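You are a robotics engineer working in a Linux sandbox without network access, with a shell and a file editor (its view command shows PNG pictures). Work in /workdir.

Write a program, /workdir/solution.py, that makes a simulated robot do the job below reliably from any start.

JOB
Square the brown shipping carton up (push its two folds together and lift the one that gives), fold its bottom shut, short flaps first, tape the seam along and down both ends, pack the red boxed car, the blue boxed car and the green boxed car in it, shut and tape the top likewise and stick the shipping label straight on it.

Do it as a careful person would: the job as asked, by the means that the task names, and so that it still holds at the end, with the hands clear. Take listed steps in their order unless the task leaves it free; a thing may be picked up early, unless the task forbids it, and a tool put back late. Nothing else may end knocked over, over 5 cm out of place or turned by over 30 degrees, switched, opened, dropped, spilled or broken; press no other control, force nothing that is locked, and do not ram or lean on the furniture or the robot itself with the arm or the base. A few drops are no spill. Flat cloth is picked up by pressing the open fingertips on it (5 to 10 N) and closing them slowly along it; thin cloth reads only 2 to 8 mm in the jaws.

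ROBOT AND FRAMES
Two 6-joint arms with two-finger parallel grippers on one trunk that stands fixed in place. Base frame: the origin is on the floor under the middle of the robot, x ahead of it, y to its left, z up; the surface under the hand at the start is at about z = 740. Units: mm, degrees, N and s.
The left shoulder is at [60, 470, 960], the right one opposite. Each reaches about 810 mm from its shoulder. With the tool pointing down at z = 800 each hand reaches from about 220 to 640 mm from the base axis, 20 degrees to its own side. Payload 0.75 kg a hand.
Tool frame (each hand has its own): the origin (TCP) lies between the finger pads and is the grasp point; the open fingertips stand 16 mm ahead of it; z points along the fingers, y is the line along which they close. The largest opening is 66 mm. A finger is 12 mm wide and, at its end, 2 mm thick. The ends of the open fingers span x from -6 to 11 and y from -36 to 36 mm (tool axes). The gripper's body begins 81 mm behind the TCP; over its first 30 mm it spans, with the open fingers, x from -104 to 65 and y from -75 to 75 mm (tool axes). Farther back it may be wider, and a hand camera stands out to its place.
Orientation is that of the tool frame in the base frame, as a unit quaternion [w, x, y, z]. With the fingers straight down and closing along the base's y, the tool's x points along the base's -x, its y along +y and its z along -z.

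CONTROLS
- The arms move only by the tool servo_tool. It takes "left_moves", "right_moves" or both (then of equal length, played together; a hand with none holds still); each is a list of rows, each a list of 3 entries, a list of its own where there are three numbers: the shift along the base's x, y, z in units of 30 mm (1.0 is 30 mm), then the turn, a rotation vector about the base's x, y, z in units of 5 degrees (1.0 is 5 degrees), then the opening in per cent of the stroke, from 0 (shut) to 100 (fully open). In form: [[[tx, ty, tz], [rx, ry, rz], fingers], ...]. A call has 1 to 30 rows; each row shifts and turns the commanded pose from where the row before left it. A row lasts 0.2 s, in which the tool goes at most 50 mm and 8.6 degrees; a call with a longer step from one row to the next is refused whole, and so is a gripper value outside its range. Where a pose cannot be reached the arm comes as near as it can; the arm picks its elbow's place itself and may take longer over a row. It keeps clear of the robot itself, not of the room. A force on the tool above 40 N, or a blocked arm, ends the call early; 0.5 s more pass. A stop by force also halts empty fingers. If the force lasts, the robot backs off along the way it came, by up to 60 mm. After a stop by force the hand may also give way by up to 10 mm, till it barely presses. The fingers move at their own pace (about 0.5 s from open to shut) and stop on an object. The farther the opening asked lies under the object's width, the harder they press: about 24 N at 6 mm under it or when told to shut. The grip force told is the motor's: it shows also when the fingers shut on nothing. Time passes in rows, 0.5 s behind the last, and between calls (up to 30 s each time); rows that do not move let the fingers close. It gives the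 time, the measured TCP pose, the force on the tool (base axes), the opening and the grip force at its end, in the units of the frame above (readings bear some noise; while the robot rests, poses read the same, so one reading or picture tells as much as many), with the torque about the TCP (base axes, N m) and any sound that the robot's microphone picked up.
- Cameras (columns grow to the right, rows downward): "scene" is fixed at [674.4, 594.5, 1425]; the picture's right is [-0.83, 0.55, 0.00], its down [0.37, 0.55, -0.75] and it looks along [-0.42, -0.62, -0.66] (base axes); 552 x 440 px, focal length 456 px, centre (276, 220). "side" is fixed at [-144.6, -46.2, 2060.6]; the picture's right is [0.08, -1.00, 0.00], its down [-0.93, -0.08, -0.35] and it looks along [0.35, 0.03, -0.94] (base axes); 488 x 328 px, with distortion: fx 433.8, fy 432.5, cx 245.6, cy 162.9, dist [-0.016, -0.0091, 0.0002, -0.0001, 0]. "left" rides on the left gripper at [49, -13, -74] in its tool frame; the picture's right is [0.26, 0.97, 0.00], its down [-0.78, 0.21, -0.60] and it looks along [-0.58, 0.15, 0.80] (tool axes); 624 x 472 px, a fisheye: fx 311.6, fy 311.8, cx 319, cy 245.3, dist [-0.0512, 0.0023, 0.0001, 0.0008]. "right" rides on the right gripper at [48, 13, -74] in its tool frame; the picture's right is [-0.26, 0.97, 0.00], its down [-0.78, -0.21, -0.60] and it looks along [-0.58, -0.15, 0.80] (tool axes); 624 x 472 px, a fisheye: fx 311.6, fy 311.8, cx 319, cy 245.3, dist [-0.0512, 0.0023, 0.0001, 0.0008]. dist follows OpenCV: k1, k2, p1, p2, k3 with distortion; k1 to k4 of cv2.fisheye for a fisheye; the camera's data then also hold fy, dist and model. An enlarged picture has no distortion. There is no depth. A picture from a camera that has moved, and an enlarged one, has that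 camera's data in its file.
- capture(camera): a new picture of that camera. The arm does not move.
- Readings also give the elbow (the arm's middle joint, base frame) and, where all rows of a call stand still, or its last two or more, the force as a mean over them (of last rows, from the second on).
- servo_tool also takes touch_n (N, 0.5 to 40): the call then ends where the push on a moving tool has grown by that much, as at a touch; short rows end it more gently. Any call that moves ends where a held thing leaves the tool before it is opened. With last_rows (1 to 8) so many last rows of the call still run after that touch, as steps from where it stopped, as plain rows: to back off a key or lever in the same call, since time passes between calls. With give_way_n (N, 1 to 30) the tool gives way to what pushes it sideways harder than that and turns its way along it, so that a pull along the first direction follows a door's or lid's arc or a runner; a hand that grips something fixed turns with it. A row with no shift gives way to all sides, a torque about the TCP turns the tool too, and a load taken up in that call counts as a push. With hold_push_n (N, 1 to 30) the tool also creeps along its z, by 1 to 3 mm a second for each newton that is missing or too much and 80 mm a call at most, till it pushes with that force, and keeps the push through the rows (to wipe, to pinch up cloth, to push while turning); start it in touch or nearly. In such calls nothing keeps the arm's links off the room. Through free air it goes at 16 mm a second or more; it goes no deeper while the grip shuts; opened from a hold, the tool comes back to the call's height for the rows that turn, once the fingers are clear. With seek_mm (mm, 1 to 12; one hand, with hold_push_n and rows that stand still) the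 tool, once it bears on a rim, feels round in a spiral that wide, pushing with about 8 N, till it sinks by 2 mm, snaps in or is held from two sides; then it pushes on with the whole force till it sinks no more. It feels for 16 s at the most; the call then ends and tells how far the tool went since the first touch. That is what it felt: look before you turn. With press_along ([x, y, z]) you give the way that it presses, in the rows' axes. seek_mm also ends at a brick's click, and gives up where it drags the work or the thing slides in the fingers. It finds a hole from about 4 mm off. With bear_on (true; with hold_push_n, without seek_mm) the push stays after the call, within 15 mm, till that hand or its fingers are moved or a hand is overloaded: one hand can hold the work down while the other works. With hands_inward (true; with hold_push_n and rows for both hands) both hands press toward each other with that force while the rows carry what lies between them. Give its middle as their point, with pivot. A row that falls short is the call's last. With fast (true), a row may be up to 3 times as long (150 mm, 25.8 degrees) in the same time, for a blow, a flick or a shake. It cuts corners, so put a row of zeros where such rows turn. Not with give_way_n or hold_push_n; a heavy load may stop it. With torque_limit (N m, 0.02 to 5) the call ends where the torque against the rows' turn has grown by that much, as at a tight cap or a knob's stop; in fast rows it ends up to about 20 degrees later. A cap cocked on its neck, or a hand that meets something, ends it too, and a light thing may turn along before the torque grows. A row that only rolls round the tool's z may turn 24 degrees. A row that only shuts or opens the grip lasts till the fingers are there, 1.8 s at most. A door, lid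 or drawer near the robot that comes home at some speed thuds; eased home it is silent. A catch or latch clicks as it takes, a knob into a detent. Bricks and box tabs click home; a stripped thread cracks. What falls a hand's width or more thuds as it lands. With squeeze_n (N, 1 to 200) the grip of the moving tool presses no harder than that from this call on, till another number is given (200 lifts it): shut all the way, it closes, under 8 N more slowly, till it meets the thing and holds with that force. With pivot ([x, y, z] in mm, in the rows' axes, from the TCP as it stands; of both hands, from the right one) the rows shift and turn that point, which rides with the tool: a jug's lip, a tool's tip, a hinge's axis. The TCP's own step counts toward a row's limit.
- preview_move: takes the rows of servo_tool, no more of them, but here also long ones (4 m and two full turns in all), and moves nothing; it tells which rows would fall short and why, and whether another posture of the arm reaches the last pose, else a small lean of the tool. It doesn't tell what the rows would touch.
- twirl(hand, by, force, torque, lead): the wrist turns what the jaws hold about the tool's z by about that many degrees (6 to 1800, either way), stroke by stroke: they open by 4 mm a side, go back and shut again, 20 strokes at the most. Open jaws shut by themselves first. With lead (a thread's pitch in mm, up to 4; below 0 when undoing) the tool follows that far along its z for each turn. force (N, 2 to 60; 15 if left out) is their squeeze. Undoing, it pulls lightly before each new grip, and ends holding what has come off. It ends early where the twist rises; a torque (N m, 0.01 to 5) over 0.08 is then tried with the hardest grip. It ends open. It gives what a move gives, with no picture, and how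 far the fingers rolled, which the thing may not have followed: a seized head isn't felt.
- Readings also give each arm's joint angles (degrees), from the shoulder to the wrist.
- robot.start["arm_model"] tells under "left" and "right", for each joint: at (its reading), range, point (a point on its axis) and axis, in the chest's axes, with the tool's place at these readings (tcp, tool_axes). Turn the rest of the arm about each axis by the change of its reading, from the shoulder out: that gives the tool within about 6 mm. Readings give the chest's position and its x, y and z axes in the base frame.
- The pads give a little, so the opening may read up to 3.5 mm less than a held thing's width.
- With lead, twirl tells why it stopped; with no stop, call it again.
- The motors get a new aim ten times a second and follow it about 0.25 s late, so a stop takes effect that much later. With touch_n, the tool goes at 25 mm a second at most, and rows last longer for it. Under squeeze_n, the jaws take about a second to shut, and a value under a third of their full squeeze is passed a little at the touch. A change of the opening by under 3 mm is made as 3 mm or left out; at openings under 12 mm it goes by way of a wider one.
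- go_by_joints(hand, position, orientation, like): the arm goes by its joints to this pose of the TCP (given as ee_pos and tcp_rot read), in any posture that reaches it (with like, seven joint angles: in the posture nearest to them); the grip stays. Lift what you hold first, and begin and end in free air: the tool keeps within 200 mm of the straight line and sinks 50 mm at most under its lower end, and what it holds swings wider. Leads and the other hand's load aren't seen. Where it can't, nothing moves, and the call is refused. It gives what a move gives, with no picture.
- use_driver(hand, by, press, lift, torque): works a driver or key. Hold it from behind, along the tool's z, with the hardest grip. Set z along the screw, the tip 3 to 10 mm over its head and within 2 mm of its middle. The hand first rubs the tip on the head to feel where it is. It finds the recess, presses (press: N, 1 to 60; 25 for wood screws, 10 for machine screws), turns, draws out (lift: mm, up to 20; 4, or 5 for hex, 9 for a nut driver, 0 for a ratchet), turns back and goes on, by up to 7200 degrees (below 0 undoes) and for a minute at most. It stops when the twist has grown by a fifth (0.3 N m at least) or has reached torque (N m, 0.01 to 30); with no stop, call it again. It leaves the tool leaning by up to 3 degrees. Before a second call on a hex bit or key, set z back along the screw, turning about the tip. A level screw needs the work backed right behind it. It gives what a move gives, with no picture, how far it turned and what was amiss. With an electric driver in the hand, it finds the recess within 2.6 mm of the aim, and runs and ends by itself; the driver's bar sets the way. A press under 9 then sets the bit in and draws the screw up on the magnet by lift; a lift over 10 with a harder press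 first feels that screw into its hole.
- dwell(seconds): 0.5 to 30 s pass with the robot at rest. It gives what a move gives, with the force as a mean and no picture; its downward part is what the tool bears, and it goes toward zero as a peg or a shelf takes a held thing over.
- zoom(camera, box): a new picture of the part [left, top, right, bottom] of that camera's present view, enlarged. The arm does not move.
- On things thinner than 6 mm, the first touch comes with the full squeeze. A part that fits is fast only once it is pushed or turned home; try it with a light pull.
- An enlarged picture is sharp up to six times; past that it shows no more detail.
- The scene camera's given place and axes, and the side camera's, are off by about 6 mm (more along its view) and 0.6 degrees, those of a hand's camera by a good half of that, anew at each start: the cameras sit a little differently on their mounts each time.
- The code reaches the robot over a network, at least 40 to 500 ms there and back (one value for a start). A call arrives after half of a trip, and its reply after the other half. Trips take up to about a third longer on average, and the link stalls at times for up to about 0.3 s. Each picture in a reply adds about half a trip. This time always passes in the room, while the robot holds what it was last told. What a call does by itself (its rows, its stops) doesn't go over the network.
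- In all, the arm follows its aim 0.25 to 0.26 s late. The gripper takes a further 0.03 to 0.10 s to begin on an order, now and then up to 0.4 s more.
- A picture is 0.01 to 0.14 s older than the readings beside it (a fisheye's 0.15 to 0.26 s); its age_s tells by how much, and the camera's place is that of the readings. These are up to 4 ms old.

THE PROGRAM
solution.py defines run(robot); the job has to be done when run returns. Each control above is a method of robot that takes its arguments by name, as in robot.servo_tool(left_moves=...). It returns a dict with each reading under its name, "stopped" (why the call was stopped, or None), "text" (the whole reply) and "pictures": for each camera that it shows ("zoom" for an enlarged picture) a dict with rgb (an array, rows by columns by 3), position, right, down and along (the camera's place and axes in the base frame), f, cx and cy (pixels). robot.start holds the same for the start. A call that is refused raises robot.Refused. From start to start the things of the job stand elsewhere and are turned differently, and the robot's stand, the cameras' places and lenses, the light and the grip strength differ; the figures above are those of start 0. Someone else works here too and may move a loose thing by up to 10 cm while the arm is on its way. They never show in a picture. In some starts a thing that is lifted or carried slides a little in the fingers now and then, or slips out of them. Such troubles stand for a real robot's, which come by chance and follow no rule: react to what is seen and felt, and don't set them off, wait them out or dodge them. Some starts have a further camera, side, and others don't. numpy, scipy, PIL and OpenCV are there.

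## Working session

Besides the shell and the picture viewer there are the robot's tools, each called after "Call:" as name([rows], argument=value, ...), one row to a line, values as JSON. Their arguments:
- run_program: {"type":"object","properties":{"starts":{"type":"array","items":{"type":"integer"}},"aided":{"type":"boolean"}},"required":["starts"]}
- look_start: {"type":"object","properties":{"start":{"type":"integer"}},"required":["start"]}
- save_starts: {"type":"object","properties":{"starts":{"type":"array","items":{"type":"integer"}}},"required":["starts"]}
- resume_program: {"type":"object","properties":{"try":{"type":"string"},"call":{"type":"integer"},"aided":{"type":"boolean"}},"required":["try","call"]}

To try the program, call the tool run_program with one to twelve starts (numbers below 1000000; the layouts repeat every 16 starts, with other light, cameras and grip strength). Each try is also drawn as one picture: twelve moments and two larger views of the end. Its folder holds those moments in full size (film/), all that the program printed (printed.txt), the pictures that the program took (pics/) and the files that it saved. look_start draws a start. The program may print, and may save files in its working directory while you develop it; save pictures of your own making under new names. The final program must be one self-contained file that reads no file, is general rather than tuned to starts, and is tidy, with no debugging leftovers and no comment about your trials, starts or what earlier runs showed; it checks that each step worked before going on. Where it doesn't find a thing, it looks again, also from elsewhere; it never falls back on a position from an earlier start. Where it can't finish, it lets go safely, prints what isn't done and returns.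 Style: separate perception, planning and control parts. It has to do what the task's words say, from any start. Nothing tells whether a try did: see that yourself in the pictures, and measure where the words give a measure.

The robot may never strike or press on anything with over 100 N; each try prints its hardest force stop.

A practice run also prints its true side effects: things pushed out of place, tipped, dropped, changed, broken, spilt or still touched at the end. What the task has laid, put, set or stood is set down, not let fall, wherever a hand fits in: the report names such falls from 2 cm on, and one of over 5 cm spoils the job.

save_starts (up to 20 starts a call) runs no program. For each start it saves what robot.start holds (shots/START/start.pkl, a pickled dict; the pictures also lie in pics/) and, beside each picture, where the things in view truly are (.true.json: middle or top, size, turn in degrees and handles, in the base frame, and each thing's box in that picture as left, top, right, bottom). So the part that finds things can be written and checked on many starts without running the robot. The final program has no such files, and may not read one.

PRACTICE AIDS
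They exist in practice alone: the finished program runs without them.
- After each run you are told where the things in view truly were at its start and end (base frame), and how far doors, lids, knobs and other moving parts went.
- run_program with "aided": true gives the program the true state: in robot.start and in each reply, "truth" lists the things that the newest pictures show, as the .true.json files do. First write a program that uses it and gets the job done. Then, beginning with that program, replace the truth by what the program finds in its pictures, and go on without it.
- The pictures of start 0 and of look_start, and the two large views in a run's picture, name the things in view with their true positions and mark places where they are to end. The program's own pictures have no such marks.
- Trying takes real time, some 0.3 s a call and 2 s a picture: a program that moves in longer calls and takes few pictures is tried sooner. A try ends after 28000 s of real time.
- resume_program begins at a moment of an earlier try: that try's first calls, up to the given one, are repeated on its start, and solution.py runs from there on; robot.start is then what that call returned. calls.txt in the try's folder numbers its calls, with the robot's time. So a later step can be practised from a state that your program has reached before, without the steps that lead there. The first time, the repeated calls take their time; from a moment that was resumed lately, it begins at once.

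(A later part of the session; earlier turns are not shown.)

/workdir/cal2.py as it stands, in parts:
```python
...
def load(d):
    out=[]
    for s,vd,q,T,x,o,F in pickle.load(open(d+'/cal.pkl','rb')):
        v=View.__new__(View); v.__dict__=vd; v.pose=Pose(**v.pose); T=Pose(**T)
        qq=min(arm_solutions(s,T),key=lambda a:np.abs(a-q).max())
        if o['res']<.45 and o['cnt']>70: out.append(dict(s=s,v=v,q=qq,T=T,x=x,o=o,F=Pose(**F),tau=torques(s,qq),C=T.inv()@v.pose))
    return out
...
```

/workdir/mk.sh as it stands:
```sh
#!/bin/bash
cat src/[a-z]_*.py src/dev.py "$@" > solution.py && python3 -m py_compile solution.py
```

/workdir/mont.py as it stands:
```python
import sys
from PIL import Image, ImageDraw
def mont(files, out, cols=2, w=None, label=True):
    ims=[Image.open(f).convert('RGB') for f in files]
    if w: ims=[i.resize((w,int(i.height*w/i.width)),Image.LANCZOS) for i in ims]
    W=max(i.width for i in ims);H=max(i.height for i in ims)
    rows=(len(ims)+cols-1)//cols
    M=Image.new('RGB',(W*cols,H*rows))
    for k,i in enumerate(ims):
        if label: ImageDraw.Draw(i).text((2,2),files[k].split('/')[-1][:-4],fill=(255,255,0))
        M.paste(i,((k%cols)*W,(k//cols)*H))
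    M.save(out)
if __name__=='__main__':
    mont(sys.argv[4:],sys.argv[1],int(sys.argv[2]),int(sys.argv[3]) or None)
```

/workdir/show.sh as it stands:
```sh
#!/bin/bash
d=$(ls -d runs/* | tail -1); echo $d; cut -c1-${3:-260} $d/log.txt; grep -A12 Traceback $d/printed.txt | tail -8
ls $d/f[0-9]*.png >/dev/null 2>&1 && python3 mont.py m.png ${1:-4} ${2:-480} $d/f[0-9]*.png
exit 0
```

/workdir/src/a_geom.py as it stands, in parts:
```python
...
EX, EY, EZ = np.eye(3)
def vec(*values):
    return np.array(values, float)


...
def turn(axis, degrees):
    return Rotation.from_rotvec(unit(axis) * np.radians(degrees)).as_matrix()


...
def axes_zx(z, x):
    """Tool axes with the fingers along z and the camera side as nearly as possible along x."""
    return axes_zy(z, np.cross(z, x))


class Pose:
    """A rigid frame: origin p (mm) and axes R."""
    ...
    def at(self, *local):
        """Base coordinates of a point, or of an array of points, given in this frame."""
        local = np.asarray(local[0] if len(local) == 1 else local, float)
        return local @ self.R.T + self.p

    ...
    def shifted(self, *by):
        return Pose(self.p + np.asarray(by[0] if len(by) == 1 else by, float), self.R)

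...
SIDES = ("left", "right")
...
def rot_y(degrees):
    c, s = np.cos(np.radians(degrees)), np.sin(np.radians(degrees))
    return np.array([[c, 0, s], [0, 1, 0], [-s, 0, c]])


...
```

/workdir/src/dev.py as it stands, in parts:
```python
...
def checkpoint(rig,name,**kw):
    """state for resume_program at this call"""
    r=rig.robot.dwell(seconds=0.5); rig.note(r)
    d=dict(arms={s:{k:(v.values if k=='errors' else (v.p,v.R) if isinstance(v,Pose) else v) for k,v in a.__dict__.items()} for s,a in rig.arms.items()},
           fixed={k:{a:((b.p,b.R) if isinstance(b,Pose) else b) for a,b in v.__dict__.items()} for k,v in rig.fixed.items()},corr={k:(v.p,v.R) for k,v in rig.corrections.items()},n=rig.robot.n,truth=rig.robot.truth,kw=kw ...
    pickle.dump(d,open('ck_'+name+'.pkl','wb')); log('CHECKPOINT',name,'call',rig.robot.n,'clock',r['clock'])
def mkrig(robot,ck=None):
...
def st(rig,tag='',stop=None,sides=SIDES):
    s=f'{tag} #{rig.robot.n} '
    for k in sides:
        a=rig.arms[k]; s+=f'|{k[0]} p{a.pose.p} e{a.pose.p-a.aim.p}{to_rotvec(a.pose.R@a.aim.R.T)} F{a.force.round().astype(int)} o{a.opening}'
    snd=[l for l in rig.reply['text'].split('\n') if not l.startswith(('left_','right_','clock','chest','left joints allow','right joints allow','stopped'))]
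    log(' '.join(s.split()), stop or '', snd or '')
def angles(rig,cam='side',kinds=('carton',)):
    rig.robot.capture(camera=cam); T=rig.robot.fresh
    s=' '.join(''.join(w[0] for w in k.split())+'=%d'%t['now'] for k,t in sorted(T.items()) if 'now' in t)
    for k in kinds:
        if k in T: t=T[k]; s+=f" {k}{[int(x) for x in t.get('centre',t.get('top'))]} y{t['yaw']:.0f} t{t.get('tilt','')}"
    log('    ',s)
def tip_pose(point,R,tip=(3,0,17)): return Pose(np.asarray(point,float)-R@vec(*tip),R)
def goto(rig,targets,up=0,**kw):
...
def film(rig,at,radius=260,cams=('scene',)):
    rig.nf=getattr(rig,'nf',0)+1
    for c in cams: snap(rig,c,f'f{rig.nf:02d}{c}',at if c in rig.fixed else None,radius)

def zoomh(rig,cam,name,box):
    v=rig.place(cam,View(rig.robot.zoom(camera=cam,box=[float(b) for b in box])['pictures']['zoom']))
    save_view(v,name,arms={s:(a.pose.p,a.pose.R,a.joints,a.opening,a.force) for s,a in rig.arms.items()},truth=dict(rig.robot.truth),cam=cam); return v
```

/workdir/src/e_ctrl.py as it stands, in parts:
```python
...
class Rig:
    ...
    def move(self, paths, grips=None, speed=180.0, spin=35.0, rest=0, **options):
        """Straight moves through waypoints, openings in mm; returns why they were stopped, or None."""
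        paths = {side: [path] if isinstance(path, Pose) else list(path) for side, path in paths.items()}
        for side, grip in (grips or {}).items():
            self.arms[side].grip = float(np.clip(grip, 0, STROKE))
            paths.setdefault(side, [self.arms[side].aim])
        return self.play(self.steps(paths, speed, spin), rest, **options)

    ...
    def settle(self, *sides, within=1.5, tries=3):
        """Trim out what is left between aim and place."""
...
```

```bash
cd /workdir && cat src/c_perc.py src/d_plan.py src/f_job.py tl.py; cat runs/014_start4/log.txt | cut -c1-250; ls runs
```

```text
# ---------------------------------------------------------------- perception: colours and edges

TABLE = 740.0
LONG, SHORT, TALL = 200.0, 145.0, 106.0
LONG_FLAP, SHORT_FLAP, CARD = 73.0, 70.0, 3.0


def sample(image, pixels):
    """Bilinear look-up of an array of pixels."""
    grid = np.asarray(pixels, np.float32)
    flat = grid if grid.ndim == 3 else grid.reshape(1, -1, 2)
    out = cv2.remap(image, flat[..., 0], flat[..., 1], cv2.INTER_LINEAR, borderMode=cv2.BORDER_REPLICATE)
    return out.reshape(grid.shape[:-1] + image.shape[2:])


def colours(view):
    """Brightness, warmth (red over blue) and redness (red over green) of each pixel."""
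    if not hasattr(view, "light"):
        rgb = cv2.GaussianBlur(view.rgb.astype(np.float32), (0, 0), 0.7)
        total = rgb.sum(-1) + 30
        view.light = rgb.mean(-1)
        view.warmth = (rgb[..., 0] - rgb[..., 2]) / total
        view.redness = (rgb[..., 0] - rgb[..., 1]) / total
    return view.light, view.warmth, view.redness


def card_mask(view):
    light, warmth, redness = colours(view)
    return (warmth > 0.105) & (redness > 0.04) & (redness < 0.8 * warmth) & (light > 30)


def plan_view(view, image, frame, xs, ys):
    """An image resampled onto the x-y plane of a frame (rows along x), and where the camera sees it."""
    X, Y = np.meshgrid(xs, ys, indexing="ij")
    points = frame.at(np.stack([X, Y, 0 * X], -1))
    pixels = view.pixels(points)
    seen = view.inside(pixels) & (view.pose.local(points)[..., 2] > 0)
    return sample(image, pixels), seen


def edge_normals(view, pose, points, tangents, outward):
    """Pixels of edge points and the outward normals of the edges in the picture."""
    pixels = view.pixels(points, pose)
    along = view.pixels(points + tangents, pose) - pixels
    normals = np.stack([along[:, 1], -along[:, 0]], -1)
    normals /= np.maximum(np.linalg.norm(normals, axis=1, keepdims=True), 1e-9)
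    sign = ((view.pixels(points + outward, pose) - pixels) * normals).sum(1)
    return pixels, normals * np.where(sign < 0, -1, 1)[:, None]


def find_card_edges(view, pixels, normals, reach):
    """Where card ends against a light ground, searched along the normals."""
    light, warmth, _ = colours(view)
    steps = np.arange(-reach - 4, reach + 4.01, 0.5)
    probes = pixels[:, None] + normals[:, None] * steps[None, :, None]
    warm, bright = sample(warmth, probes), sample(light, probes)
    fall = (warm[:, 4:-12] - warm[:, 12:-4]) * (bright[:, 16:] > 0.7 * bright[:, :-16])
    rows, best = np.arange(len(pixels)), fall.argmax(1)
    window = warm[rows[:, None], best[:, None] + np.arange(17)]
    level = (window[:, :8].max(1) + window[:, -1]) / 2
    above = window - level[:, None]
    crossing = (above[:, :-1] >= 0) & (above[:, 1:] < 0)
    k = np.where(crossing, np.abs(np.arange(16) - 7.5), 99).argmin(1)
    share = above[rows, k] / np.maximum(above[rows, k] - above[rows, k + 1], 1e-6)
    found = pixels + normals * (steps[best + k] + 0.5 * share)[:, None]
    good = (crossing.any(1) & (fall[rows, best] > 0.04) & (best > 0) & (best < fall.shape[1] - 1)
            & (window[:, :8].max(1) > 0.09) & view.inside(found, 6))
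    return found, good


# ---------------------------------------------------------------- perception: the flat carton

def flat_outline():
    """Upper and lower rim points, tangents and normals of the flat carton, in its own frame."""
    left, right, lift = -LONG / 2, LONG / 2 + SHORT, 5.0
    long_v, short_v = TALL / 2 + LONG_FLAP + 0.4, TALL / 2 + SHORT_FLAP + 0.2
    edges = [((left - 0.4, -48), (left - 0.4, 48), (-1, 0)), ((right + 0.3, -48), (right + 0.3, 48), (1, 0))]
    for s in (-1, 1):
        edges += [((left + 3.1, 58 * s), (left + 3.1, 118 * s), (-1, 0)),
                  ((right - 3.3, 58 * s), (right - 3.3, 118 * s), (1, 0)),
                  ((left + 8, long_v * s), (right - 7, long_v * s), (0, s))]
    rims, tangents, normals = [], [], []
    for a, b, normal in edges:
        a, b = vec(*a), vec(*b)
        for u, v in np.linspace(a, b, int(np.linalg.norm(b - a) / 6) + 1):
            on_end = normal[0] == 0
            upper_v = np.sign(v) * short_v if on_end and u < left + SHORT else v
            lower_v = np.sign(v) * short_v if on_end and u > LONG / 2 else v
            rims.append([(u, upper_v, 9.5 + 3.3 * min(1, (u - left) / SHORT)),
                         (u, lower_v, 0.3 + lift * max(0, (u - LONG / 2) / SHORT))])
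            tangents.append(np.append(unit(b - a), 0))
            normals.append((*normal, 0))
    return np.array(rims), np.array(tangents), np.array(normals, float)


FLAT_OUTLINE = flat_outline()


def spot_flat_carton(views):
    """Rough frame of the flat carton (x across the folds, to the right) and how well it fits, 0 to 1."""
    cell = 5.0
    xs, ys = np.arange(50, 850, cell), np.arange(-500, 500, cell)
    votes = np.zeros((len(xs), len(ys)), np.float32)
    for view in views:
        card = card_mask(view)
        ballot = np.where(card, 1.0, np.where(colours(view)[0] > 100, -1.0, 0.0)).astype(np.float32)
        plan, seen = plan_view(view, ballot, Pose((0, 0, TABLE + 9)), xs, ys)
        votes += plan * seen
    votes = np.clip(votes, -1, 1)
    X, Y = np.meshgrid(*[np.arange(-50, 51) * cell] * 2, indexing="ij")
    best = None
    for yaw in np.arange(-180, 0, 2.0):
        u = np.abs(X * heading(yaw)[0] + Y * heading(yaw)[1]) - (LONG + SHORT) / 2
        v = np.abs(X * heading(yaw + 90)[0] + Y * heading(yaw + 90)[1]) - TALL / 2 - LONG_FLAP
        beyond = np.maximum(u, v)
        kernel = np.where(beyond < 0, 1.0, np.where(beyond < 25, -1.0, 0.0)).astype(np.float32)
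        score = cv2.filter2D(votes, -1, kernel / np.abs(kernel).sum(), borderType=cv2.BORDER_CONSTANT)
        i, j = np.unravel_index(score.argmax(), score.shape)
        if best is None or score[i, j] > best[0]:
            best = (float(score[i, j]), vec(xs[i], ys[j], TABLE) - heading(yaw) * SHORT / 2, yaw)
    return Pose(best[1], rot_z(best[2])), best[0]


def moved_camera(pose, values):
    return Pose(pose.p + values[:3], from_rotvec(values[3:]) @ pose.R)


def sight_flat_carton(view, frame, doubt):
    """The camera's pose in the flat carton's frame, with a weight matrix; None if the outline won't fit."""
    rims, tangents, outward = FLAT_OUTLINE
    camera = frame.inv() @ view.pose
    values = np.zeros(6)
    for reach in [r for r in (45, 25, 12) if r <= 2 * doubt] + [6, 4, 4]:
        pose, scale = moved_camera(camera, values), max(0.5, reach / 6.5)
        pixels, normals = edge_normals(view, pose, rims[:, 0], tangents, outward)
        lower = view.pixels(rims[:, 1], pose)
        outer = ((lower - pixels) * normals).sum(1) > 0
        found, good = find_card_edges(view, np.where(outer[:, None], lower, pixels), normals, reach)
        if good.sum() < 50:
            return None
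        points = np.where(outer[:, None], rims[:, 1], rims[:, 0])[good]

        def misfit(x):
            across = ((view.pixels(points, moved_camera(camera, x)) - found[good]) * normals[good]).sum(1)
            return np.append(across, x / vec(30, 30, 30, 10, 10, 10) * scale)

        fit = least_squares(misfit, values, loss="cauchy", f_scale=scale, max_nfev=25)
        values = fit.x
    close = np.abs(fit.fun[:-6]) < 1.0
    sides = {tuple(n) for n in outward[good][close] if (outward[good][close] == n).all(1).sum() >= 8}
    if close.sum() < 60 or close.mean() < 0.7 or len(sides) < 3:
        return None
    weight = np.linalg.cholesky(fit.jac[:-6].T @ fit.jac[:-6] + 1e-6 * np.eye(6)).T / 3
    return moved_camera(camera, values), weight


def sighting_misfit(sighting, frame, camera):
    seen, weight = sighting
    camera = frame.inv() @ camera
    return weight @ np.append(camera.p - seen.p, to_rotvec(camera.R @ seen.R.T))


def calibrate_arms(shots, frame, errors):
    """Both arms' errors and the carton's frame that explain the sightings; also each one's misfit.

    A shot is (side, joint readings, camera in the tool's frame, sighting)."""
    spread = np.tile(ArmErrors.SPREAD, 2)

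    def unpack(x):
        values = (x[3:] * spread).reshape(2, -1)
        return (frame @ nudge(vec(x[0], x[1], 0, 0, 0, x[2])),
                {side: ArmErrors(side, v) for side, v in zip(SIDES, values)})

    def misfit(x):
        carton, arms = unpack(x)
        return np.concatenate([x[3:], x[:3] / 100] + [
            sighting_misfit(sighting, carton, arms[side].tool(joints) @ mount @ arms[side].mount)
            for side, joints, mount, sighting in shots])

    start = np.concatenate([np.zeros(3)] + [errors[side].values / ArmErrors.SPREAD for side in SIDES])
    fit = least_squares(misfit, start, max_nfev=6)
    fit = least_squares(misfit, fit.x, loss="soft_l1", f_scale=2.0, max_nfev=8)
    return (*unpack(fit.x), np.linalg.norm(fit.fun[len(start):].reshape(-1, 6), axis=1))


def calibrate_fixed_camera(view, frame, sighting):
    """The rigid correction that puts a fixed camera where it sees the carton from."""
    def misfit(x):
        return np.append(sighting_misfit(sighting, frame, moved_camera(view.pose, x)),
                         x / vec(6, 6, 6, .6, .6, .6))

    return moved_camera(view.pose, least_squares(misfit, np.zeros(6)).x) @ view.pose.inv()


# ---------------------------------------------------------------- planning: postures

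DOWN = rot_y(180)
HAND_CORNERS = np.array([(x, y, z) for x in (-104, 65) for y in (-75, 75) for z in (-81, -140)]
                        + [(0, y, 16) for y in (-36, 36)], float)


def rest_joints(side):
    """A posture out of the way, high over the arm's own side."""
    pose = Pose((300, -430 * SIDE[side], 1040), rot_z(15 * SIDE[side]) @ DOWN)
    return arm_solutions(side, pose)[0]


def camera_at(side, eye, target, down):
    """The tool pose that has the hand's camera look from eye at target, the fingers showing toward down."""
    along = unit(target - eye)
    right = unit(np.cross(down, along))
    return Pose(eye, np.column_stack([right, np.cross(along, right), along])) @ hand_camera(side).inv()


def survey_postures(side, carton, count):
    """Postures, as unlike as may be, from which a hand's camera sees the whole flat carton."""
    middle = carton.at(SHORT / 2, 0, 10)
    found = []
    for bearing in range(0, 360, 30):
        for elevation, distance in ((85, 290), (62, 290), (42, 330), (65, 380)):
            eye = middle + distance * turn(heading(bearing - 90), elevation) @ heading(bearing)
            for roll in range(0, 360, 30):
                pose = camera_at(side, eye, middle, heading(roll) + 0.01 * EZ)
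                pose = pose.turned(pose.y, -12, about=eye)
                corners = pose.at(HAND_CORNERS)
                if corners[:, 2].min() < TABLE + 140 or carton.local(corners)[:, 1].max() > 170:
                    continue
                found += [q for q in arm_solutions(side, pose)
                          if joint_margin(q) > 12 and abs(q[3]) < 80 and abs(q[4]) > 15 and q[2] > 40]
    found = np.array(found)
    scaled = found * vec(2, 1.5, 1, 1, 1, 0.5)
    chosen = [int(np.abs(found[:, 3:] - vec(0, 70, 0)).sum(1).argmin())]
    while len(chosen) < count:
        chosen.append(int(np.linalg.norm(scaled[:, None] - scaled[chosen], axis=2).min(1).argmax()))
    tour = chosen[:1]
    while len(tour) < count:
        tour.append(min(set(chosen) - set(tour), key=lambda k: np.abs(found[k] - found[tour[-1]]).max()))
    return found[tour]


# ---------------------------------------------------------------- the job

def survey(rig):
    """Find the flat carton and use it to calibrate both arms and the fixed cameras."""
    views = [View(picture) for picture in rig.robot.start["pictures"].values()]
    for side in SIDES:
        rig.swing(side, rest_joints(side))
    carton, _ = spot_flat_carton(views + [rig.look(name) for name in rig.fixed])
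    errors, shots = {side: ArmErrors(side) for side in SIDES}, []
    for side in SIDES:
        arm, known = rig.arms[side], 0
        for joints in survey_postures(side, carton, 9):
            rig.travel({side: joints}, rest=2)
            view = rig.look(side)
            sighting = sight_flat_carton(view, carton, 45 if known < 3 else 25)
            log(side, joints, arm.joints - joints, sighting is not None)
            if sighting:
                exact = nearest_joints(side, arm.reading, arm.joints)
                shots.append((side, exact, view.mount, sighting))
                known += 1
                if known <= 3:
                    carton, errors, _ = calibrate_arms(shots, carton, errors)
                    arm.recalibrate(errors[side])
        rig.travel({side: rest_joints(side)})
    carton, errors, misfits = calibrate_arms(shots, carton, errors)
    log(misfits, carton.p, yaw_of(carton.x), [e.values for e in errors.values()])
    for side in SIDES:
        rig.arms[side].recalibrate(errors[side])
    for name in rig.fixed:
        view = rig.look_closer(name, carton.at(SHORT / 2, 0, 0), 260)
        sighting = view and sight_flat_carton(view, carton, 45)
        if sighting:
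            rig.corrections[name] = calibrate_fixed_camera(view, carton, sighting)
            log(name, (rig.corrections[name] @ view.pose).gap(view.pose))
    return carton
import sys,glob,os,json
exec(''.join(open(f).read() for f in sorted(glob.glob('/workdir/src/[a-z]_*.py')))+open('/workdir/src/dev.py').read())
def rectify(v, frame, xr, yr, scale=2):
    xs=np.arange(xr[0],xr[1],1/scale); ys=np.arange(yr[1],yr[0],-1/scale)
    X,Y=np.meshgrid(xs,ys); P=frame.at(np.stack([X,Y,0*X],-1))
    px=v.pixels(P).astype(np.float32)
    return cv2.remap(v.rgb,px[...,0],px[...,1],cv2.INTER_CUBIC)
def grid(ims,cols,out='m.png',w=None):
    if w: ims=[cv2.resize(i,(w,int(i.shape[0]*w/i.shape[1])),interpolation=cv2.INTER_AREA) for i in ims]
    H=max(i.shape[0] for i in ims);W=max(i.shape[1] for i in ims); rows=(len(ims)+cols-1)//cols
    M=np.zeros((H*rows,W*cols,3),np.uint8)
    for k,i in enumerate(ims): M[(k//cols)*H:(k//cols)*H+i.shape[0],(k%cols)*W:(k%cols)*W+i.shape[1]]=i
    Image.fromarray(M).save(out)
def ruled(v,F,xr,yr,scale,step=10,gamma=1):
    im=rectify(v,F,xr,yr,scale); im=(255*(im/255)**gamma).astype(np.uint8); o=im.copy()
    for x in range(int(np.ceil(xr[0]/step))*step,xr[1],step):
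        X=int((x-xr[0])*scale); cv2.line(o,(X,0),(X,9999),(255,0,0) if x==0 else (0,255,255),1)
    for y in range(int(np.ceil(yr[0]/step))*step,yr[1],step):
        Y=int((yr[1]-y)*scale); cv2.line(o,(0,Y),(9999,Y),(255,0,0) if y==0 else (0,255,255),1)
    im=cv2.addWeighted(im,.75,o,.25,0)
    for x in range(int(np.ceil(xr[0]/step/2))*step*2,xr[1],step*2): cv2.putText(im,str(x),(int((x-xr[0])*scale),10),0,.35,(255,255,0))
    for y in range(int(np.ceil(yr[0]/step/2))*step*2,yr[1],step*2): cv2.putText(im,str(y),(0,int((yr[1]-y)*scale)),0,.35,(255,255,0))
    return im
def last(): return sorted(glob.glob('/workdir/runs/*'))[-1]+'/'
goto left [  14.7   27.3  101.9   56.4   65.  -121.7]
goto right [ 50.8  18.6 102.2  -0.   53.8  67. ]
above #50 |l p[427.1 215.9 772.9] e[ 1.1 -0.6 0.8][0. 0. 0.] F[-6 3 4] o66.1|r p[ 325.4 -143.7 773.7] e[-2.7 0.6 2.8][ 0. -0.2 0.1] F[2 1 3] o0.0  
above #53 |l p[425.9 216.3 771. ] e[-0.1 -0.2 -1. ][-0.1 -0.4 -0.1] F[2 0 1] o66.1|r p[ 329. -143.9 770.4] e[ 0.8 0.4 -0.6][0. 0.2 0.2] F[-1 -1 -8] o0.0  
down #54 |l p[425.9 216. 759.8] e[-0. -0.6 5.8][-0.7 -0. -0.2] F[-11 6 15] o66.1|r p[ 330. -143.7 758.5] e[1.8 0.5 0.1][-0.1 0.2 0.3] F[-5 -7 7] o0.0  
in #55 |l p[430.4 221.4 760.1] e[4.5 4.9 6.1][-0.9 0.2 1. ] F[2 2 0] o66.1|r p[ 336.6 -133.8 759.1] e[0. 0. 0.][0. 0. 0.] F[0 0 1] o0.0 stopped in row 6 (right hand): the force on the tool passed its limit at 40 N (the readings are from after the sto
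     bbf=0 btf=0 bw=178 fbf=0 ftf=0 lbf=0 ltf=0 lw=2 carton[402, 114, 742] y-105 t0
8 #59 |r p[ 343.7 -126.4 764.6] e[ 7.4 -11.2 -1.1][-0.9 0.2 -0.8] F[ 0 -7 -8] o0.0  ['stops so far: 1, the hardest at 40 N']
     bbf=0 btf=0 bw=178 fbf=0 ftf=0 lbf=0 ltf=0 lw=2 rbf=0 rw=2 carton[405, 118, 743] y-104 t1
15 #61 |r p[ 345.4 -123.9 776.5] e[ 8.1 -12.5 -1.1][-1. 0.2 -0.7] F[ -2 -10 -8] o0.0  ['stops so far: 1, the hardest at 40 N']
     bbf=0 btf=0 bw=178 fbf=0 ftf=0 lbf=0 ltf=0 lw=2 rbf=0 rw=2 carton[407, 119, 747] y-104 t3
25 #63 |r p[ 350.3 -118.9 792.3] e[ 10.5 -16.4 -1.3][-1.2 0.2 -0.7] F[ -2 -12 -7] o0.0  ['stops so far: 1, the hardest at 40 N']
     bbf=0 btf=0 bw=178 fbf=0 ftf=0 lbf=0 ltf=0 lw=2 rbf=0 rw=2 carton[410, 123, 751] y-104 t5
45 #66 |r p[ 366.3 -104. 835.3] e[ 19.9 -24.9 -0.1][-1.9 -0.1 -1.5] F[ -3 -19 -4] o0.0  ['stops so far: 1, the hardest at 40 N']
     bbf=0 btf=0 bw=178 fbf=0 ftf=0 lbf=0 ltf=0 lw=2 rbf=0 rw=2 carton[418, 134, 764] y-102 t13
65 #68 |r p[393.8 -80.8 870.2] e[0. 0. 0.][0. 0. 0.] F[-1 -2 0] o0.0 stopped in row 7 (right hand): the force on the tool passed its limit at 40 N (the readings are from after the stop); the commanded pose is now the measured one ['stops so far: 2, t
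     bbf=0 btf=0 bw=178 fbf=0 ftf=0 lbf=0 ltf=0 lw=2 rbf=0 rw=2 carton[434, 153, 773] y-100 t19
80 #71 |r p[419.8 -47.5 888.7] e[ 52.8 -42.1 11.4][-1.4 -1.7 -4.3] F[-10 -36 8] o0.0  ['stops so far: 2, the hardest at 40 N']
     bbf=0 btf=0 bw=178 fbf=0 ftf=0 lbf=0 ltf=0 lw=2 rbf=0 rw=2 carton[449, 181, 779] y-97 t22
90 #73 |r p[436.1 -39.2 884.3] e[0. 0. 0.][0. 0. 0.] F[15 16 0] o0.0 stopped in row 4 (right hand): the force on the tool passed its limit at 40 N (the readings are from after the stop); the commanded pose is now the measured one ['stops so far: 3, t
     bbf=0 btf=0 bw=178 fbf=0 ftf=0 lbf=0 ltf=0 lw=2 rbf=0 rw=2 carton[459, 194, 777] y-95 t21
CHECKPOINT sq call 76 clock 151.5
     bbf=0 btf=0 bw=178 fbf=0 ftf=0 lbf=0 ltf=0 lw=2 rbf=0 rw=2 carton[458, 185, 742] y-95 t0
     bbf=0 btf=0 bw=178 fbf=0 ftf=0 lbf=0 ltf=0 lw=2 rbf=0 rw=2 carton[458, 185, 742] y-95 t0
002_start0
003_start0
004_start2
005_start2
006_start8
006_start9
007_start4
008_start4
009_start4
010_start4
011_start4
012_start4
013_start4
014_start4
```

```bash
cd /workdir && python3 -c "
import json
for c in ('side','scene'):
  T=json.load(open('shots/4/pics/000_%s.true.json'%c))
  T=T if isinstance(T,list) else T.get('things',T)
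  for t in T:
    if 'carton' in t['name'] and 'leaf' not in t['name']: print({k:v for k,v in t.items() if k!='box'})
  break
"; ls runs/014_start4 runs/014_start4/film runs/012_start4 runs/011_start4; tail -20 runs/014_start4/printed.txt | cut -c1-400
```

```text
{'name': 'brown shipping carton', 'centre': [396.0, 104.0, 742.0], 'size': [200.0, 106.0, 4.0], 'yaw': -105.0, 'tilt': 0, 'foot_top_z': [740.0, 743.0]}
{'name': 'brown shipping carton inside', 'top': [351.0, 116.0, 816.0], 'size': [188.0, 133.0], 'yaw': -105.0}
{'name': 'brown shipping carton back bottom flap', 'centre': [271.0, -12.0, 751.0], 'handles': [[235.0, -36.0, 751.0]], 'moves': 'turns', 'axis': [-0.26, -0.96, 0.0], 'pivot': [307.0, -22.0, 751.0], 'now': 0.0, 'shut_open': [90.0, 0.0]}
{'name': 'brown shipping carton back wall', 'centre': [358.0, -36.0, 751.0], 'moves': 'turns', 'axis': [-0.96, 0.26, 0.0], 'pivot': [332.0, -133.0, 749.0], 'now': 178.0, 'shut_open': [90.0, 0.0]}
{'name': 'brown shipping carton front bottom flap', 'centre': [309.0, 127.0, 742.0], 'handles': [[291.0, 166.0, 742.0]], 'moves': 'turns', 'axis': [0.26, 0.96, 0.0], 'pivot': [345.0, 118.0, 742.0], 'now': 0.0, 'shut_open': [90.0, 0.0]}
{'name': 'brown shipping carton back top flap', 'centre': [445.0, -60.0, 751.0], 'handles': [[473.0, -68.0, 751.0]], 'moves': 'turns', 'axis': [0.26, 0.96, 0.0], 'pivot': [409.0, -50.0, 751.0], 'now': 0.0, 'shut_open': [90.0, 0.0]}
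{'name': 'brown shipping carton left bottom flap', 'centre': [321.0, 153.0, 748.0], 'handles': [[287.0, 138.0, 749.0]], 'moves': 'turns', 'axis': [-0.26, -0.96, 0.03], 'pivot': [356.0, 143.0, 748.0], 'now': 0.0, 'shut_open': [90.0, 0.0]}
{'name': 'brown shipping carton left wall', 'centre': [404.0, 130.0, 748.0], 'moves': 'turns', 'axis': [-0.96, 0.26, 0.0], 'pivot': [385.0, 60.0, 749.0], 'now': 2.0, 'shut_open': [90.0, 0.0]}
{'name': 'brown shipping carton front top flap', 'centre': [483.0, 80.0, 742.0], 'handles': [[511.0, 72.0, 742.0]], 'moves': 'turns', 'axis': [-0.26, -0.96, 0.0], 'pivot': [448.0, 89.0, 742.0], 'now': 0.0, 'shut_open': [90.0, 0.0]}
{'name': 'brown shipping carton left top flap', 'centre': [487.0, 107.0, 748.0], 'handles': [[514.0, 100.0, 748.0]], 'moves': 'turns', 'axis': [0.26, 0.96, -0.03], 'pivot': [451.0, 117.0, 748.0], 'now': 0.0, 'shut_open': [90.0, 0.0]}
runs/011_start4:
calls.txt
ck_sq.pkl
f01right.pkl
f01right.png
f02scene.pkl
f02scene.png
f03scene.pkl
f03scene.png
f04scene.pkl
f04scene.png
f05scene.pkl
f05scene.png
film
film.png
log.txt
pics
printed.txt
solution.py

runs/012_start4:
calls.txt
film
film.png
fr.pkl
printed.txt
solution.py

runs/014_start4:
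calls.txt
ck_sq.pkl
f01left.pkl
f01left.png
f01right.pkl
f01right.png
f02scene.pkl
f02scene.png
f03scene.pkl
f03scene.png
f04scene.pkl
f04scene.png
f05scene.pkl
f05scene.png
film
film.png
log.txt
pics
printed.txt
solution.py

runs/014_start4/film:
00_0s.png
01_14s.png
02_27s.png
03_40s.png
04_53s.png
05_66s.png
06_85s.png
07_102s.png
08_118s.png
09_133s.png
10_150s.png
11_159s.png
```

```bash
cd /workdir && cat > exp/e6.py <<'E'
def run(robot):
    rig=mkrig(robot,'013_start4/ck_cal'); C=Pose(*rig.kw['C']); u,v=C.x,C.y
    RL=lambda t: axes_zx(turn(v,-t)@-EZ,u); RR=lambda t: axes_zx(turn(v,t)@-EZ,-u)
    L=lambda uu,z,t=12: tip_pose(C.at(uu,0,z),RL(t),(9,0,17))
    R=lambda uu,z,t=12: tip_pose(C.at(uu,0,z),RR(t),(9,0,17))
    goto(rig,{'left':L(-106,0),'right':R(251,0)},120)
    s=rig.move({'left':L(-106,20),'right':R(251,20)},rest=1);st(rig,'above',s); rig.settle(*SIDES); st(rig,'above',s)
    s=rig.move({'left':L(-106,3),'right':R(251,5)},speed=30,rest=1); st(rig,'down',s)
    zoomh(rig,'left','f00l',(100,150,540,470)); zoomh(rig,'right','f00r',(100,150,540,470))
    checkpoint(rig,'pre',C=(C.p,C.R))
    for d in (10,20,30,40):
        s=rig.move({'left':L(-106+d,3),'right':R(251-d,5)},speed=20,rest=1); st(rig,f'in{d}',s); angles(rig)
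        if s: d-=10; break
    zoomh(rig,'left','f01l',(100,150,540,470)); zoomh(rig,'right','f01r',(100,150,540,470))
    for z in (10,16,24,40):
        s=rig.move({'left':L(-106+d,3),'right':R(251-d,z)},speed=20,rest=1); st(rig,f'up{z}',s); angles(rig)
    rig.nf=2; film(rig,C.at(70,0,40),cams=('left','right','scene'))
E
./mk.sh exp/e6.py
```

```text
(no output)
```

Call:
resume_program(try="013_start4", call=48, aided=true)

```text
start 4: the program ran to its end; ended at 149 s after 28 calls; force stops 1, the hardest at 41 N; side effects: ship carton right is still touched; ship carton left is still touched; picture: runs/015_start4/film.png
truly, at the start (base frame, mm): brown shipping carton middle [396.0, 104.0, 742.0], turned -105.0 degrees; red boxed car middle [308.0, 383.0, 761.0], turned -74.0 degrees; brown shipping carton inside top [351.0, 116.0, 816.0], turned -105.0 degrees; blue boxed car middle [395.0, 399.0, 761.0], turned -92.0 degrees; green boxed car middle [531.0, 328.0, 761.0], turned -60.0 degrees; shipping label middle [584.0, -281.0, 815.0], turned -66.0 degrees; brown shipping carton back bottom flap middle [271.0, -12.0, 751.0], turned to 0.0 degrees (shut 90.0, open 0.0); brown shipping carton back wall middle [358.0, -36.0, 751.0], turned to 178.0 degrees (shut 90.0, open 0.0); brown shipping carton front bottom flap middle [309.0, 127.0, 742.0], turned to 0.0 degrees (shut 90.0, open 0.0); brown shipping carton back top flap middle [445.0, -60.0, 751.0], turned to 0.0 degrees (shut 90.0, open 0.0); brown shipping carton left bottom flap middle [321.0, 153.0, 748.0], turned to 0.0 degrees (shut 90.0, open 0.0); brown shipping carton left wall middle [404.0, 130.0, 748.0], turned to 2.0 degrees (shut 90.0, open 0.0); brown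 shipping carton front top flap middle [483.0, 80.0, 742.0], turned to 0.0 degrees (shut 90.0, open 0.0); brown shipping carton left top flap middle [487.0, 107.0, 748.0], turned to 0.0 degrees (shut 90.0, open 0.0); red tape gun middle [405.0, -314.0, 769.0], turned -72.0 degrees; label feeder middle [608.0, -270.0, 777.0], turned -66.0 degrees
truly, at the end (base frame, mm): brown shipping carton middle [397.0, 109.0, 752.0], turned -105.0 degrees; red boxed car middle [308.0, 383.0, 761.0], turned -74.0 degrees; brown shipping carton inside top [353.0, 128.0, 826.0], turned -105.0 degrees; blue boxed car middle [395.0, 399.0, 761.0], turned -92.0 degrees; green boxed car middle [531.0, 328.0, 761.0], turned -60.0 degrees; shipping label middle [584.0, -281.0, 815.0], turned -66.0 degrees; brown shipping carton left wall middle [404.0, 136.0, 756.0], turned to 2.0 degrees (shut 90.0, open 0.0); brown shipping carton left top flap middle [488.0, 114.0, 756.0], turned to 0.0 degrees (shut 90.0, open 0.0); brown shipping carton back wall middle [360.0, -30.0, 775.0], turned to 178.0 degrees (shut 90.0, open 0.0); brown shipping carton left bottom flap middle [321.0, 158.0, 755.0], turned to 0.0 degrees (shut 90.0, open 0.0); brown shipping carton front top flap middle [484.0, 86.0, 753.0], turned to -0.0 degrees (shut 90.0, open 0.0); brown shipping carton back top flap middle [448.0, -53.0, 775.0], turned to 0.0 degrees (shut 90.0, open 0.0); brown shipping carton back bottom flap middle [273.0, -7.0, 774.0], turned to 0.0 degrees (shut 90.0, open 0.0); brown shipping carton front bottom flap middle [310.0, 132.0, 752.0], turned to 0.3 degrees (shut 90.0, open 0.0); red tape gun middle [405.0, -314.0, 769.0], turned -72.0 degrees; label feeder middle [608.0, -270.0,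 777.0], turned -66.0 degrees
truly, parts that move: brown shipping carton back bottom flap turns from 90 (shut) to 0 (open) degrees: 0 at the start, 0 to 0 on the way, 0 at the end; brown shipping carton back wall turns from 90 (shut) to 0 (open) degrees: 178 at the start, 178 to 178 on the way, 178 at the end; brown shipping carton front bottom flap turns from 90 (shut) to 0 (open) degrees: 0 at the start, 0 to 0.3 on the way, 0.3 at the end; brown shipping carton back top flap turns from 90 (shut) to 0 (open) degrees: 0 at the start, 0 to 0 on the way, 0 at the end; brown shipping carton left bottom flap turns from 90 (shut) to 0 (open) degrees: 0 at the start, 0 to 0 on the way, 0 at the end; brown shipping carton left wall turns from 90 (shut) to 0 (open) degrees: 2 at the start, 2 to 2 on the way, 2 at the end; brown shipping carton front top flap turns from 90 (shut) to 0 (open) degrees: 0 at the start, 0 to 0 on the way, -0 at the end; brown shipping carton left top flap turns from 90 (shut) to 0 (open) degrees: 0 at the start, 0 to 0 on the way, 0 at the end
```

```bash
cd /workdir && ./show.sh 4 480
```

```text
runs/015_start4
goto left [28.9 23.1 95.6 15.1 58.8 96.9]
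goto right [ 49.   13.8 110.9   5.4  42.9 151.5]
above #50 |l p[425.5 214. 774.7] e[-0.4 -2.3 -0. ][ 0.1 0.2 -0.4] F[ 2 -1 3] o66.1|r p[ 321.2 -151. 776.3] e[-1.9 0.3 1.6][-0.1 -0.3 -0.2] F[2 1 3] o66.1  
above #53 |l p[427. 217.4 774.9] e[1.1 1.1 0.2][-0.1 -0.3 0.2] F[-4 3 3] o66.1|r p[ 322.6 -150.6 774.8] e[-0.5 0.7 0. ][0.1 0.3 0.6] F[ 1 0 -4] o66.1  
down #54 |l p[427.3 216.4 758.8] e[1.4 0.1 1.1][-0.2 -0.3 0.1] F[-2 2 6] o66.1|r p[ 323.7 -151.1 759.2] e[ 0.7 0.1 -0.5][0. 0.1 0.1] F[-7 -7 7] o65.8  
CHECKPOINT pre call 57 clock 133.3
in10 #58 |l p[427.4 216.2 758.8] e[4.2 9.5 1.1][-0. -0.3 0.4] F[-8 8 9] o66.1|r p[ 329.2 -145.8 759.5] e[ 3.5 -4.2 -0.2][-0.2 0.6 -0.7] F[ -9 -12 11] o65.8  
     bbf=0 btf=0 bw=178 fbf=0 ftf=0 lbf=0 ltf=0 lw=2 rbf=0 rw=2 carton[396, 104, 742] y-105 t0
in20 #60 |l p[431. 212.5 758.8] e[10.5 15.4 1.1][ 0.2 -0.8 0.5] F[-6 11 6] o66.1|r p[ 331.8 -142.8 759.6] e[ 3.4 -10.8 -0.2][-0.8 1. -0.5] F[-13 -21 18] o65.5  
     bbf=0 btf=0 bw=178 fbf=0 ftf=0 lbf=0 ltf=0 lw=2 rbf=0 rw=2 carton[398, 106, 742] y-105 t0
in30 #62 |l p[434. 212.6 759.1] e[0. 0. 0.][0. 0. 0.] F[ 5 -2 1] o66.1|r p[ 331.8 -142.4 760. ] e[0. 0. 0.][0. 0. 0.] F[1 2 5] o65.5 stopped in row 3 (right hand): the force on the tool passed its limit at 41 N (the readings are from after the stop); the comma
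     bbf=0 btf=0 bw=178 fbf=0 ftf=0 lbf=0 ltf=0 lw=2 rbf=0 rw=2 carton[399, 106, 742] y-106 t0
up10 #66 |l p[433.4 214.2 761.1] e[12.9 17.2 3.4][ 0.1 -1.1 0.9] F[10 3 -3] o66.1|r p[ 334.6 -140.1 762.5] e[ 6.2 -8.1 -2.2][-0.7 -0.1 0.2] F[ 7 1 -9] o66.1  ['stops so far: 1, the hardest at 41 N']
     bbf=0 btf=0 bw=178 fbf=0 ftf=0 lbf=0 ltf=0 lw=2 rbf=0 rw=2 carton[399, 109, 743] y-105 t1
up16 #68 |l p[432.9 214.6 760.9] e[12.4 17.6 3.2][ 0.2 -1. 0.9] F[ 8 5 -2] o66.1|r p[ 333.8 -139.8 768.9] e[ 5.3 -7.8 -1.8][-0.3 -0.2 0.2] F[ 5 0 -9] o66.1  ['stops so far: 1, the hardest at 41 N']
     bbf=0 btf=0 bw=178 fbf=0 ftf=0 lbf=0 ltf=0 lw=2 rbf=0 rw=2 carton[398, 109, 745] y-105 t1
up24 #70 |l p[432.7 214.4 760.9] e[12.2 17.4 3.2][ 0.2 -1. 0.9] F[ 8 5 -3] o66.1|r p[ 333.1 -139.7 777.3] e[ 4.6 -7.7 -1.4][-0.2 0. 0.3] F[ 2 -2 -9] o66.1  ['stops so far: 1, the hardest at 41 N']
     bbf=0 btf=0 bw=178 fbf=0 ftf=0 lbf=0 ltf=0 lw=2 rbf=0 rw=2 carton[398, 109, 747] y-105 t3
up40 #72 |l p[432.2 214. 761.1] e[11.7 16.9 3.4][ 0.2 -1. 0.7] F[ 7 5 -2] o66.1|r p[ 333.3 -139.5 792.7] e[ 4.9 -7.5 -2.1][-0.5 0.1 0.3] F[-2 -8 -8] o66.1  ['stops so far: 1, the hardest at 41 N']
     bbf=0 btf=0 bw=178 fbf=0 ftf=0 lbf=0 ltf=0 lw=2 rbf=0 rw=2 carton[397, 108, 752] y-105 t5
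```

View /workdir/m.png

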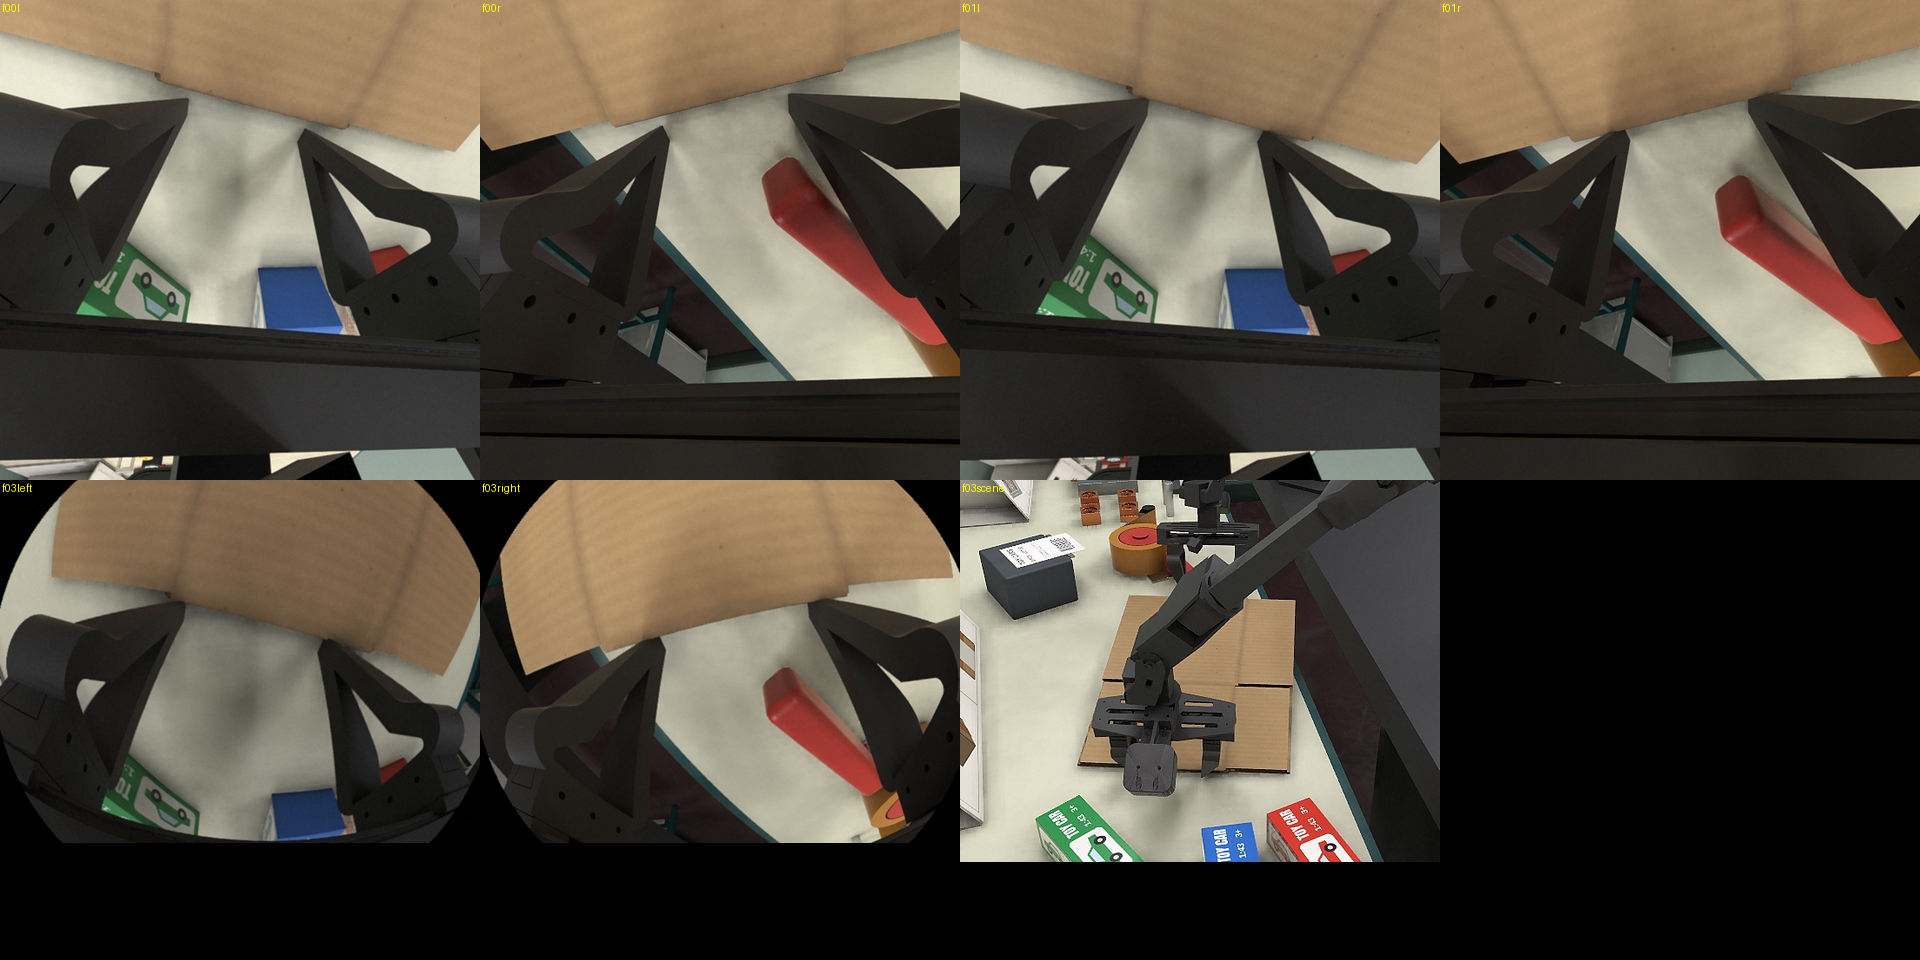

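```bash
cd /workdir && sed -i "s/+'=%d'%t\['now'\]/+'=%g'%t['now']/" src/dev.py && cat > exp/e7.py <<'E'
def run(robot):
    rig=mkrig(robot,'013_start4/ck_cal'); C=Pose(*rig.kw['C']); u,v=C.x,C.y
    RL=lambda t: axes_zx(turn(u,t)@-EZ,v); RR=lambda t: axes_zx(turn(v,t)@-EZ,-u)
    L=lambda vv,z,t=13: tip_pose(C.at(3,vv,z),RL(t),(9,0,17))
    R=lambda uu,z,t=12: tip_pose(C.at(uu,-40,z),RR(t),(9,0,17))
    rig.right.grip=0
    goto(rig,{'left':L(-132,0),'right':R(252,0)},120)
    s=rig.move({'left':L(-132,20),'right':R(252,20)},rest=1);st(rig,'above',s); rig.settle(*SIDES); st(rig,'above',s)
    s=rig.move({'left':L(-132,9),'right':R(252,5)},speed=30,rest=1); st(rig,'down',s)
    s=rig.move({'left':L(-119,9)},speed=20,rest=1); st(rig,'touch',s); angles(rig)
    zoomh(rig,'left','f00l',(100,150,540,470))
    s=rig.move({'left':L(-119,-10)},speed=20,rest=1); st(rig,'pin',s); angles(rig)
    zoomh(rig,'left','f01l',(100,150,540,470))
    checkpoint(rig,'pre',C=(C.p,C.R))
    s=rig.move({'right':R(238,5)},speed=20,rest=1); st(rig,'in',s,['right']); angles(rig)
    for a in (6,12,20,30,40):
        p=vec(100,0,3.7)+rot_y(-a)@vec(145,0,0)
        s=rig.move({'right':R(p[0]-7,p[2]-3)},speed=30,rest=1); st(rig,f'up{a}',s,['right']); angles(rig)
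    rig.nf=2; film(rig,C.at(70,0,40),cams=('left','scene'))
    s=rig.move({'right':rig.right.aim.shifted(u*60+EZ*10)},speed=50,rest=1); angles(rig); rig.robot.dwell(seconds=3); angles(rig); film(rig,C.at(70,0,40))
E
./mk.sh exp/e7.py
```

```text
(no output)
```

Call:
resume_program(try="013_start4", call=48, aided=true)

```text
start 4: the program ran to its end; ended at 159 s after 32 calls; force stops 0; side effects: none; picture: runs/016_start4/film.png
truly, at the start (base frame, mm): brown shipping carton middle [396.0, 104.0, 742.0], turned -105.0 degrees; red boxed car middle [308.0, 383.0, 761.0], turned -74.0 degrees; brown shipping carton inside top [351.0, 116.0, 816.0], turned -105.0 degrees; blue boxed car middle [395.0, 399.0, 761.0], turned -92.0 degrees; green boxed car middle [531.0, 328.0, 761.0], turned -60.0 degrees; shipping label middle [584.0, -281.0, 815.0], turned -66.0 degrees; brown shipping carton back bottom flap middle [271.0, -12.0, 751.0], turned to 0.0 degrees (shut 90.0, open 0.0); brown shipping carton back wall middle [358.0, -36.0, 751.0], turned to 178.0 degrees (shut 90.0, open 0.0); brown shipping carton front bottom flap middle [309.0, 127.0, 742.0], turned to 0.0 degrees (shut 90.0, open 0.0); brown shipping carton back top flap middle [445.0, -60.0, 751.0], turned to 0.0 degrees (shut 90.0, open 0.0); brown shipping carton left bottom flap middle [321.0, 153.0, 748.0], turned to 0.0 degrees (shut 90.0, open 0.0); brown shipping carton left wall middle [404.0, 130.0, 748.0], turned to 2.0 degrees (shut 90.0, open 0.0); brown shipping carton front top flap middle [483.0, 80.0, 742.0], turned to 0.0 degrees (shut 90.0, open 0.0); brown shipping carton left top flap middle [487.0, 107.0, 748.0], turned to 0.0 degrees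 (shut 90.0, open 0.0); red tape gun middle [405.0, -314.0, 769.0], turned -72.0 degrees; label feeder middle [608.0, -270.0, 777.0], turned -66.0 degrees
truly, at the end (base frame, mm): brown shipping carton middle [405.0, 106.0, 742.0], turned -107.0 degrees; red boxed car middle [308.0, 383.0, 761.0], turned -74.0 degrees; brown shipping carton inside top [360.0, 120.0, 816.0], turned -107.0 degrees; blue boxed car middle [395.0, 399.0, 761.0], turned -92.0 degrees; green boxed car middle [531.0, 328.0, 761.0], turned -60.0 degrees; shipping label middle [584.0, -281.0, 815.0], turned -66.0 degrees; brown shipping carton front bottom flap middle [319.0, 132.0, 742.0], turned to 0.0 degrees (shut 90.0, open 0.0); brown shipping carton left bottom flap middle [331.0, 157.0, 748.0], turned to 0.0 degrees (shut 90.0, open 0.0); brown shipping carton back bottom flap middle [276.0, -6.0, 751.0], turned to 0.0 degrees (shut 90.0, open 0.0); brown shipping carton left wall middle [413.0, 132.0, 748.0], turned to 2.0 degrees (shut 90.0, open 0.0); brown shipping carton right bottom flap middle [272.0, -34.0, 744.0], turned to -0.0 degrees (shut 90.0, open 0.0); brown shipping carton back wall middle [362.0, -33.0, 751.0], turned to 178.0 degrees (shut 90.0, open 0.0); brown shipping carton right top flap middle [437.0, -84.0, 744.0], turned to -0.0 degrees (shut 90.0, open 0.0); brown shipping carton back top flap middle [448.0, -59.0, 751.0], turned to 0.0 degrees (shut 90.0, open 0.0); brown shipping carton left top flap middle [495.0, 107.0, 748.0], turned to 0.0 degrees (shut 90.0, open 0.0); brown shipping carton front top flap middle [491.0, 79.0, 742.0], turned to 0.0 degrees (shut 90.0, open 0.0)
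truly, parts that move: brown shipping carton back bottom flap turns from 90 (shut) to 0 (open) degrees: 0 at the start, 0 to 0 on the way, 0 at the end; brown shipping carton back wall turns from 90 (shut) to 0 (open) degrees: 178 at the start, 178 to 178 on the way, 178 at the end; brown shipping carton front bottom flap turns from 90 (shut) to 0 (open) degrees: 0 at the start, 0 to 0 on the way, 0 at the end; brown shipping carton back top flap turns from 90 (shut) to 0 (open) degrees: 0 at the start, 0 to 0 on the way, 0 at the end; brown shipping carton left bottom flap turns from 90 (shut) to 0 (open) degrees: 0 at the start, 0 to 0 on the way, 0 at the end; brown shipping carton left wall turns from 90 (shut) to 0 (open) degrees: 2 at the start, 2 to 2 on the way, 2 at the end; brown shipping carton front top flap turns from 90 (shut) to 0 (open) degrees: 0 at the start, 0 to 0 on the way, 0 at the end; brown shipping carton left top flap turns from 90 (shut) to 0 (open) degrees: 0 at the start, 0 to 0 on the way, 0 at the end
```

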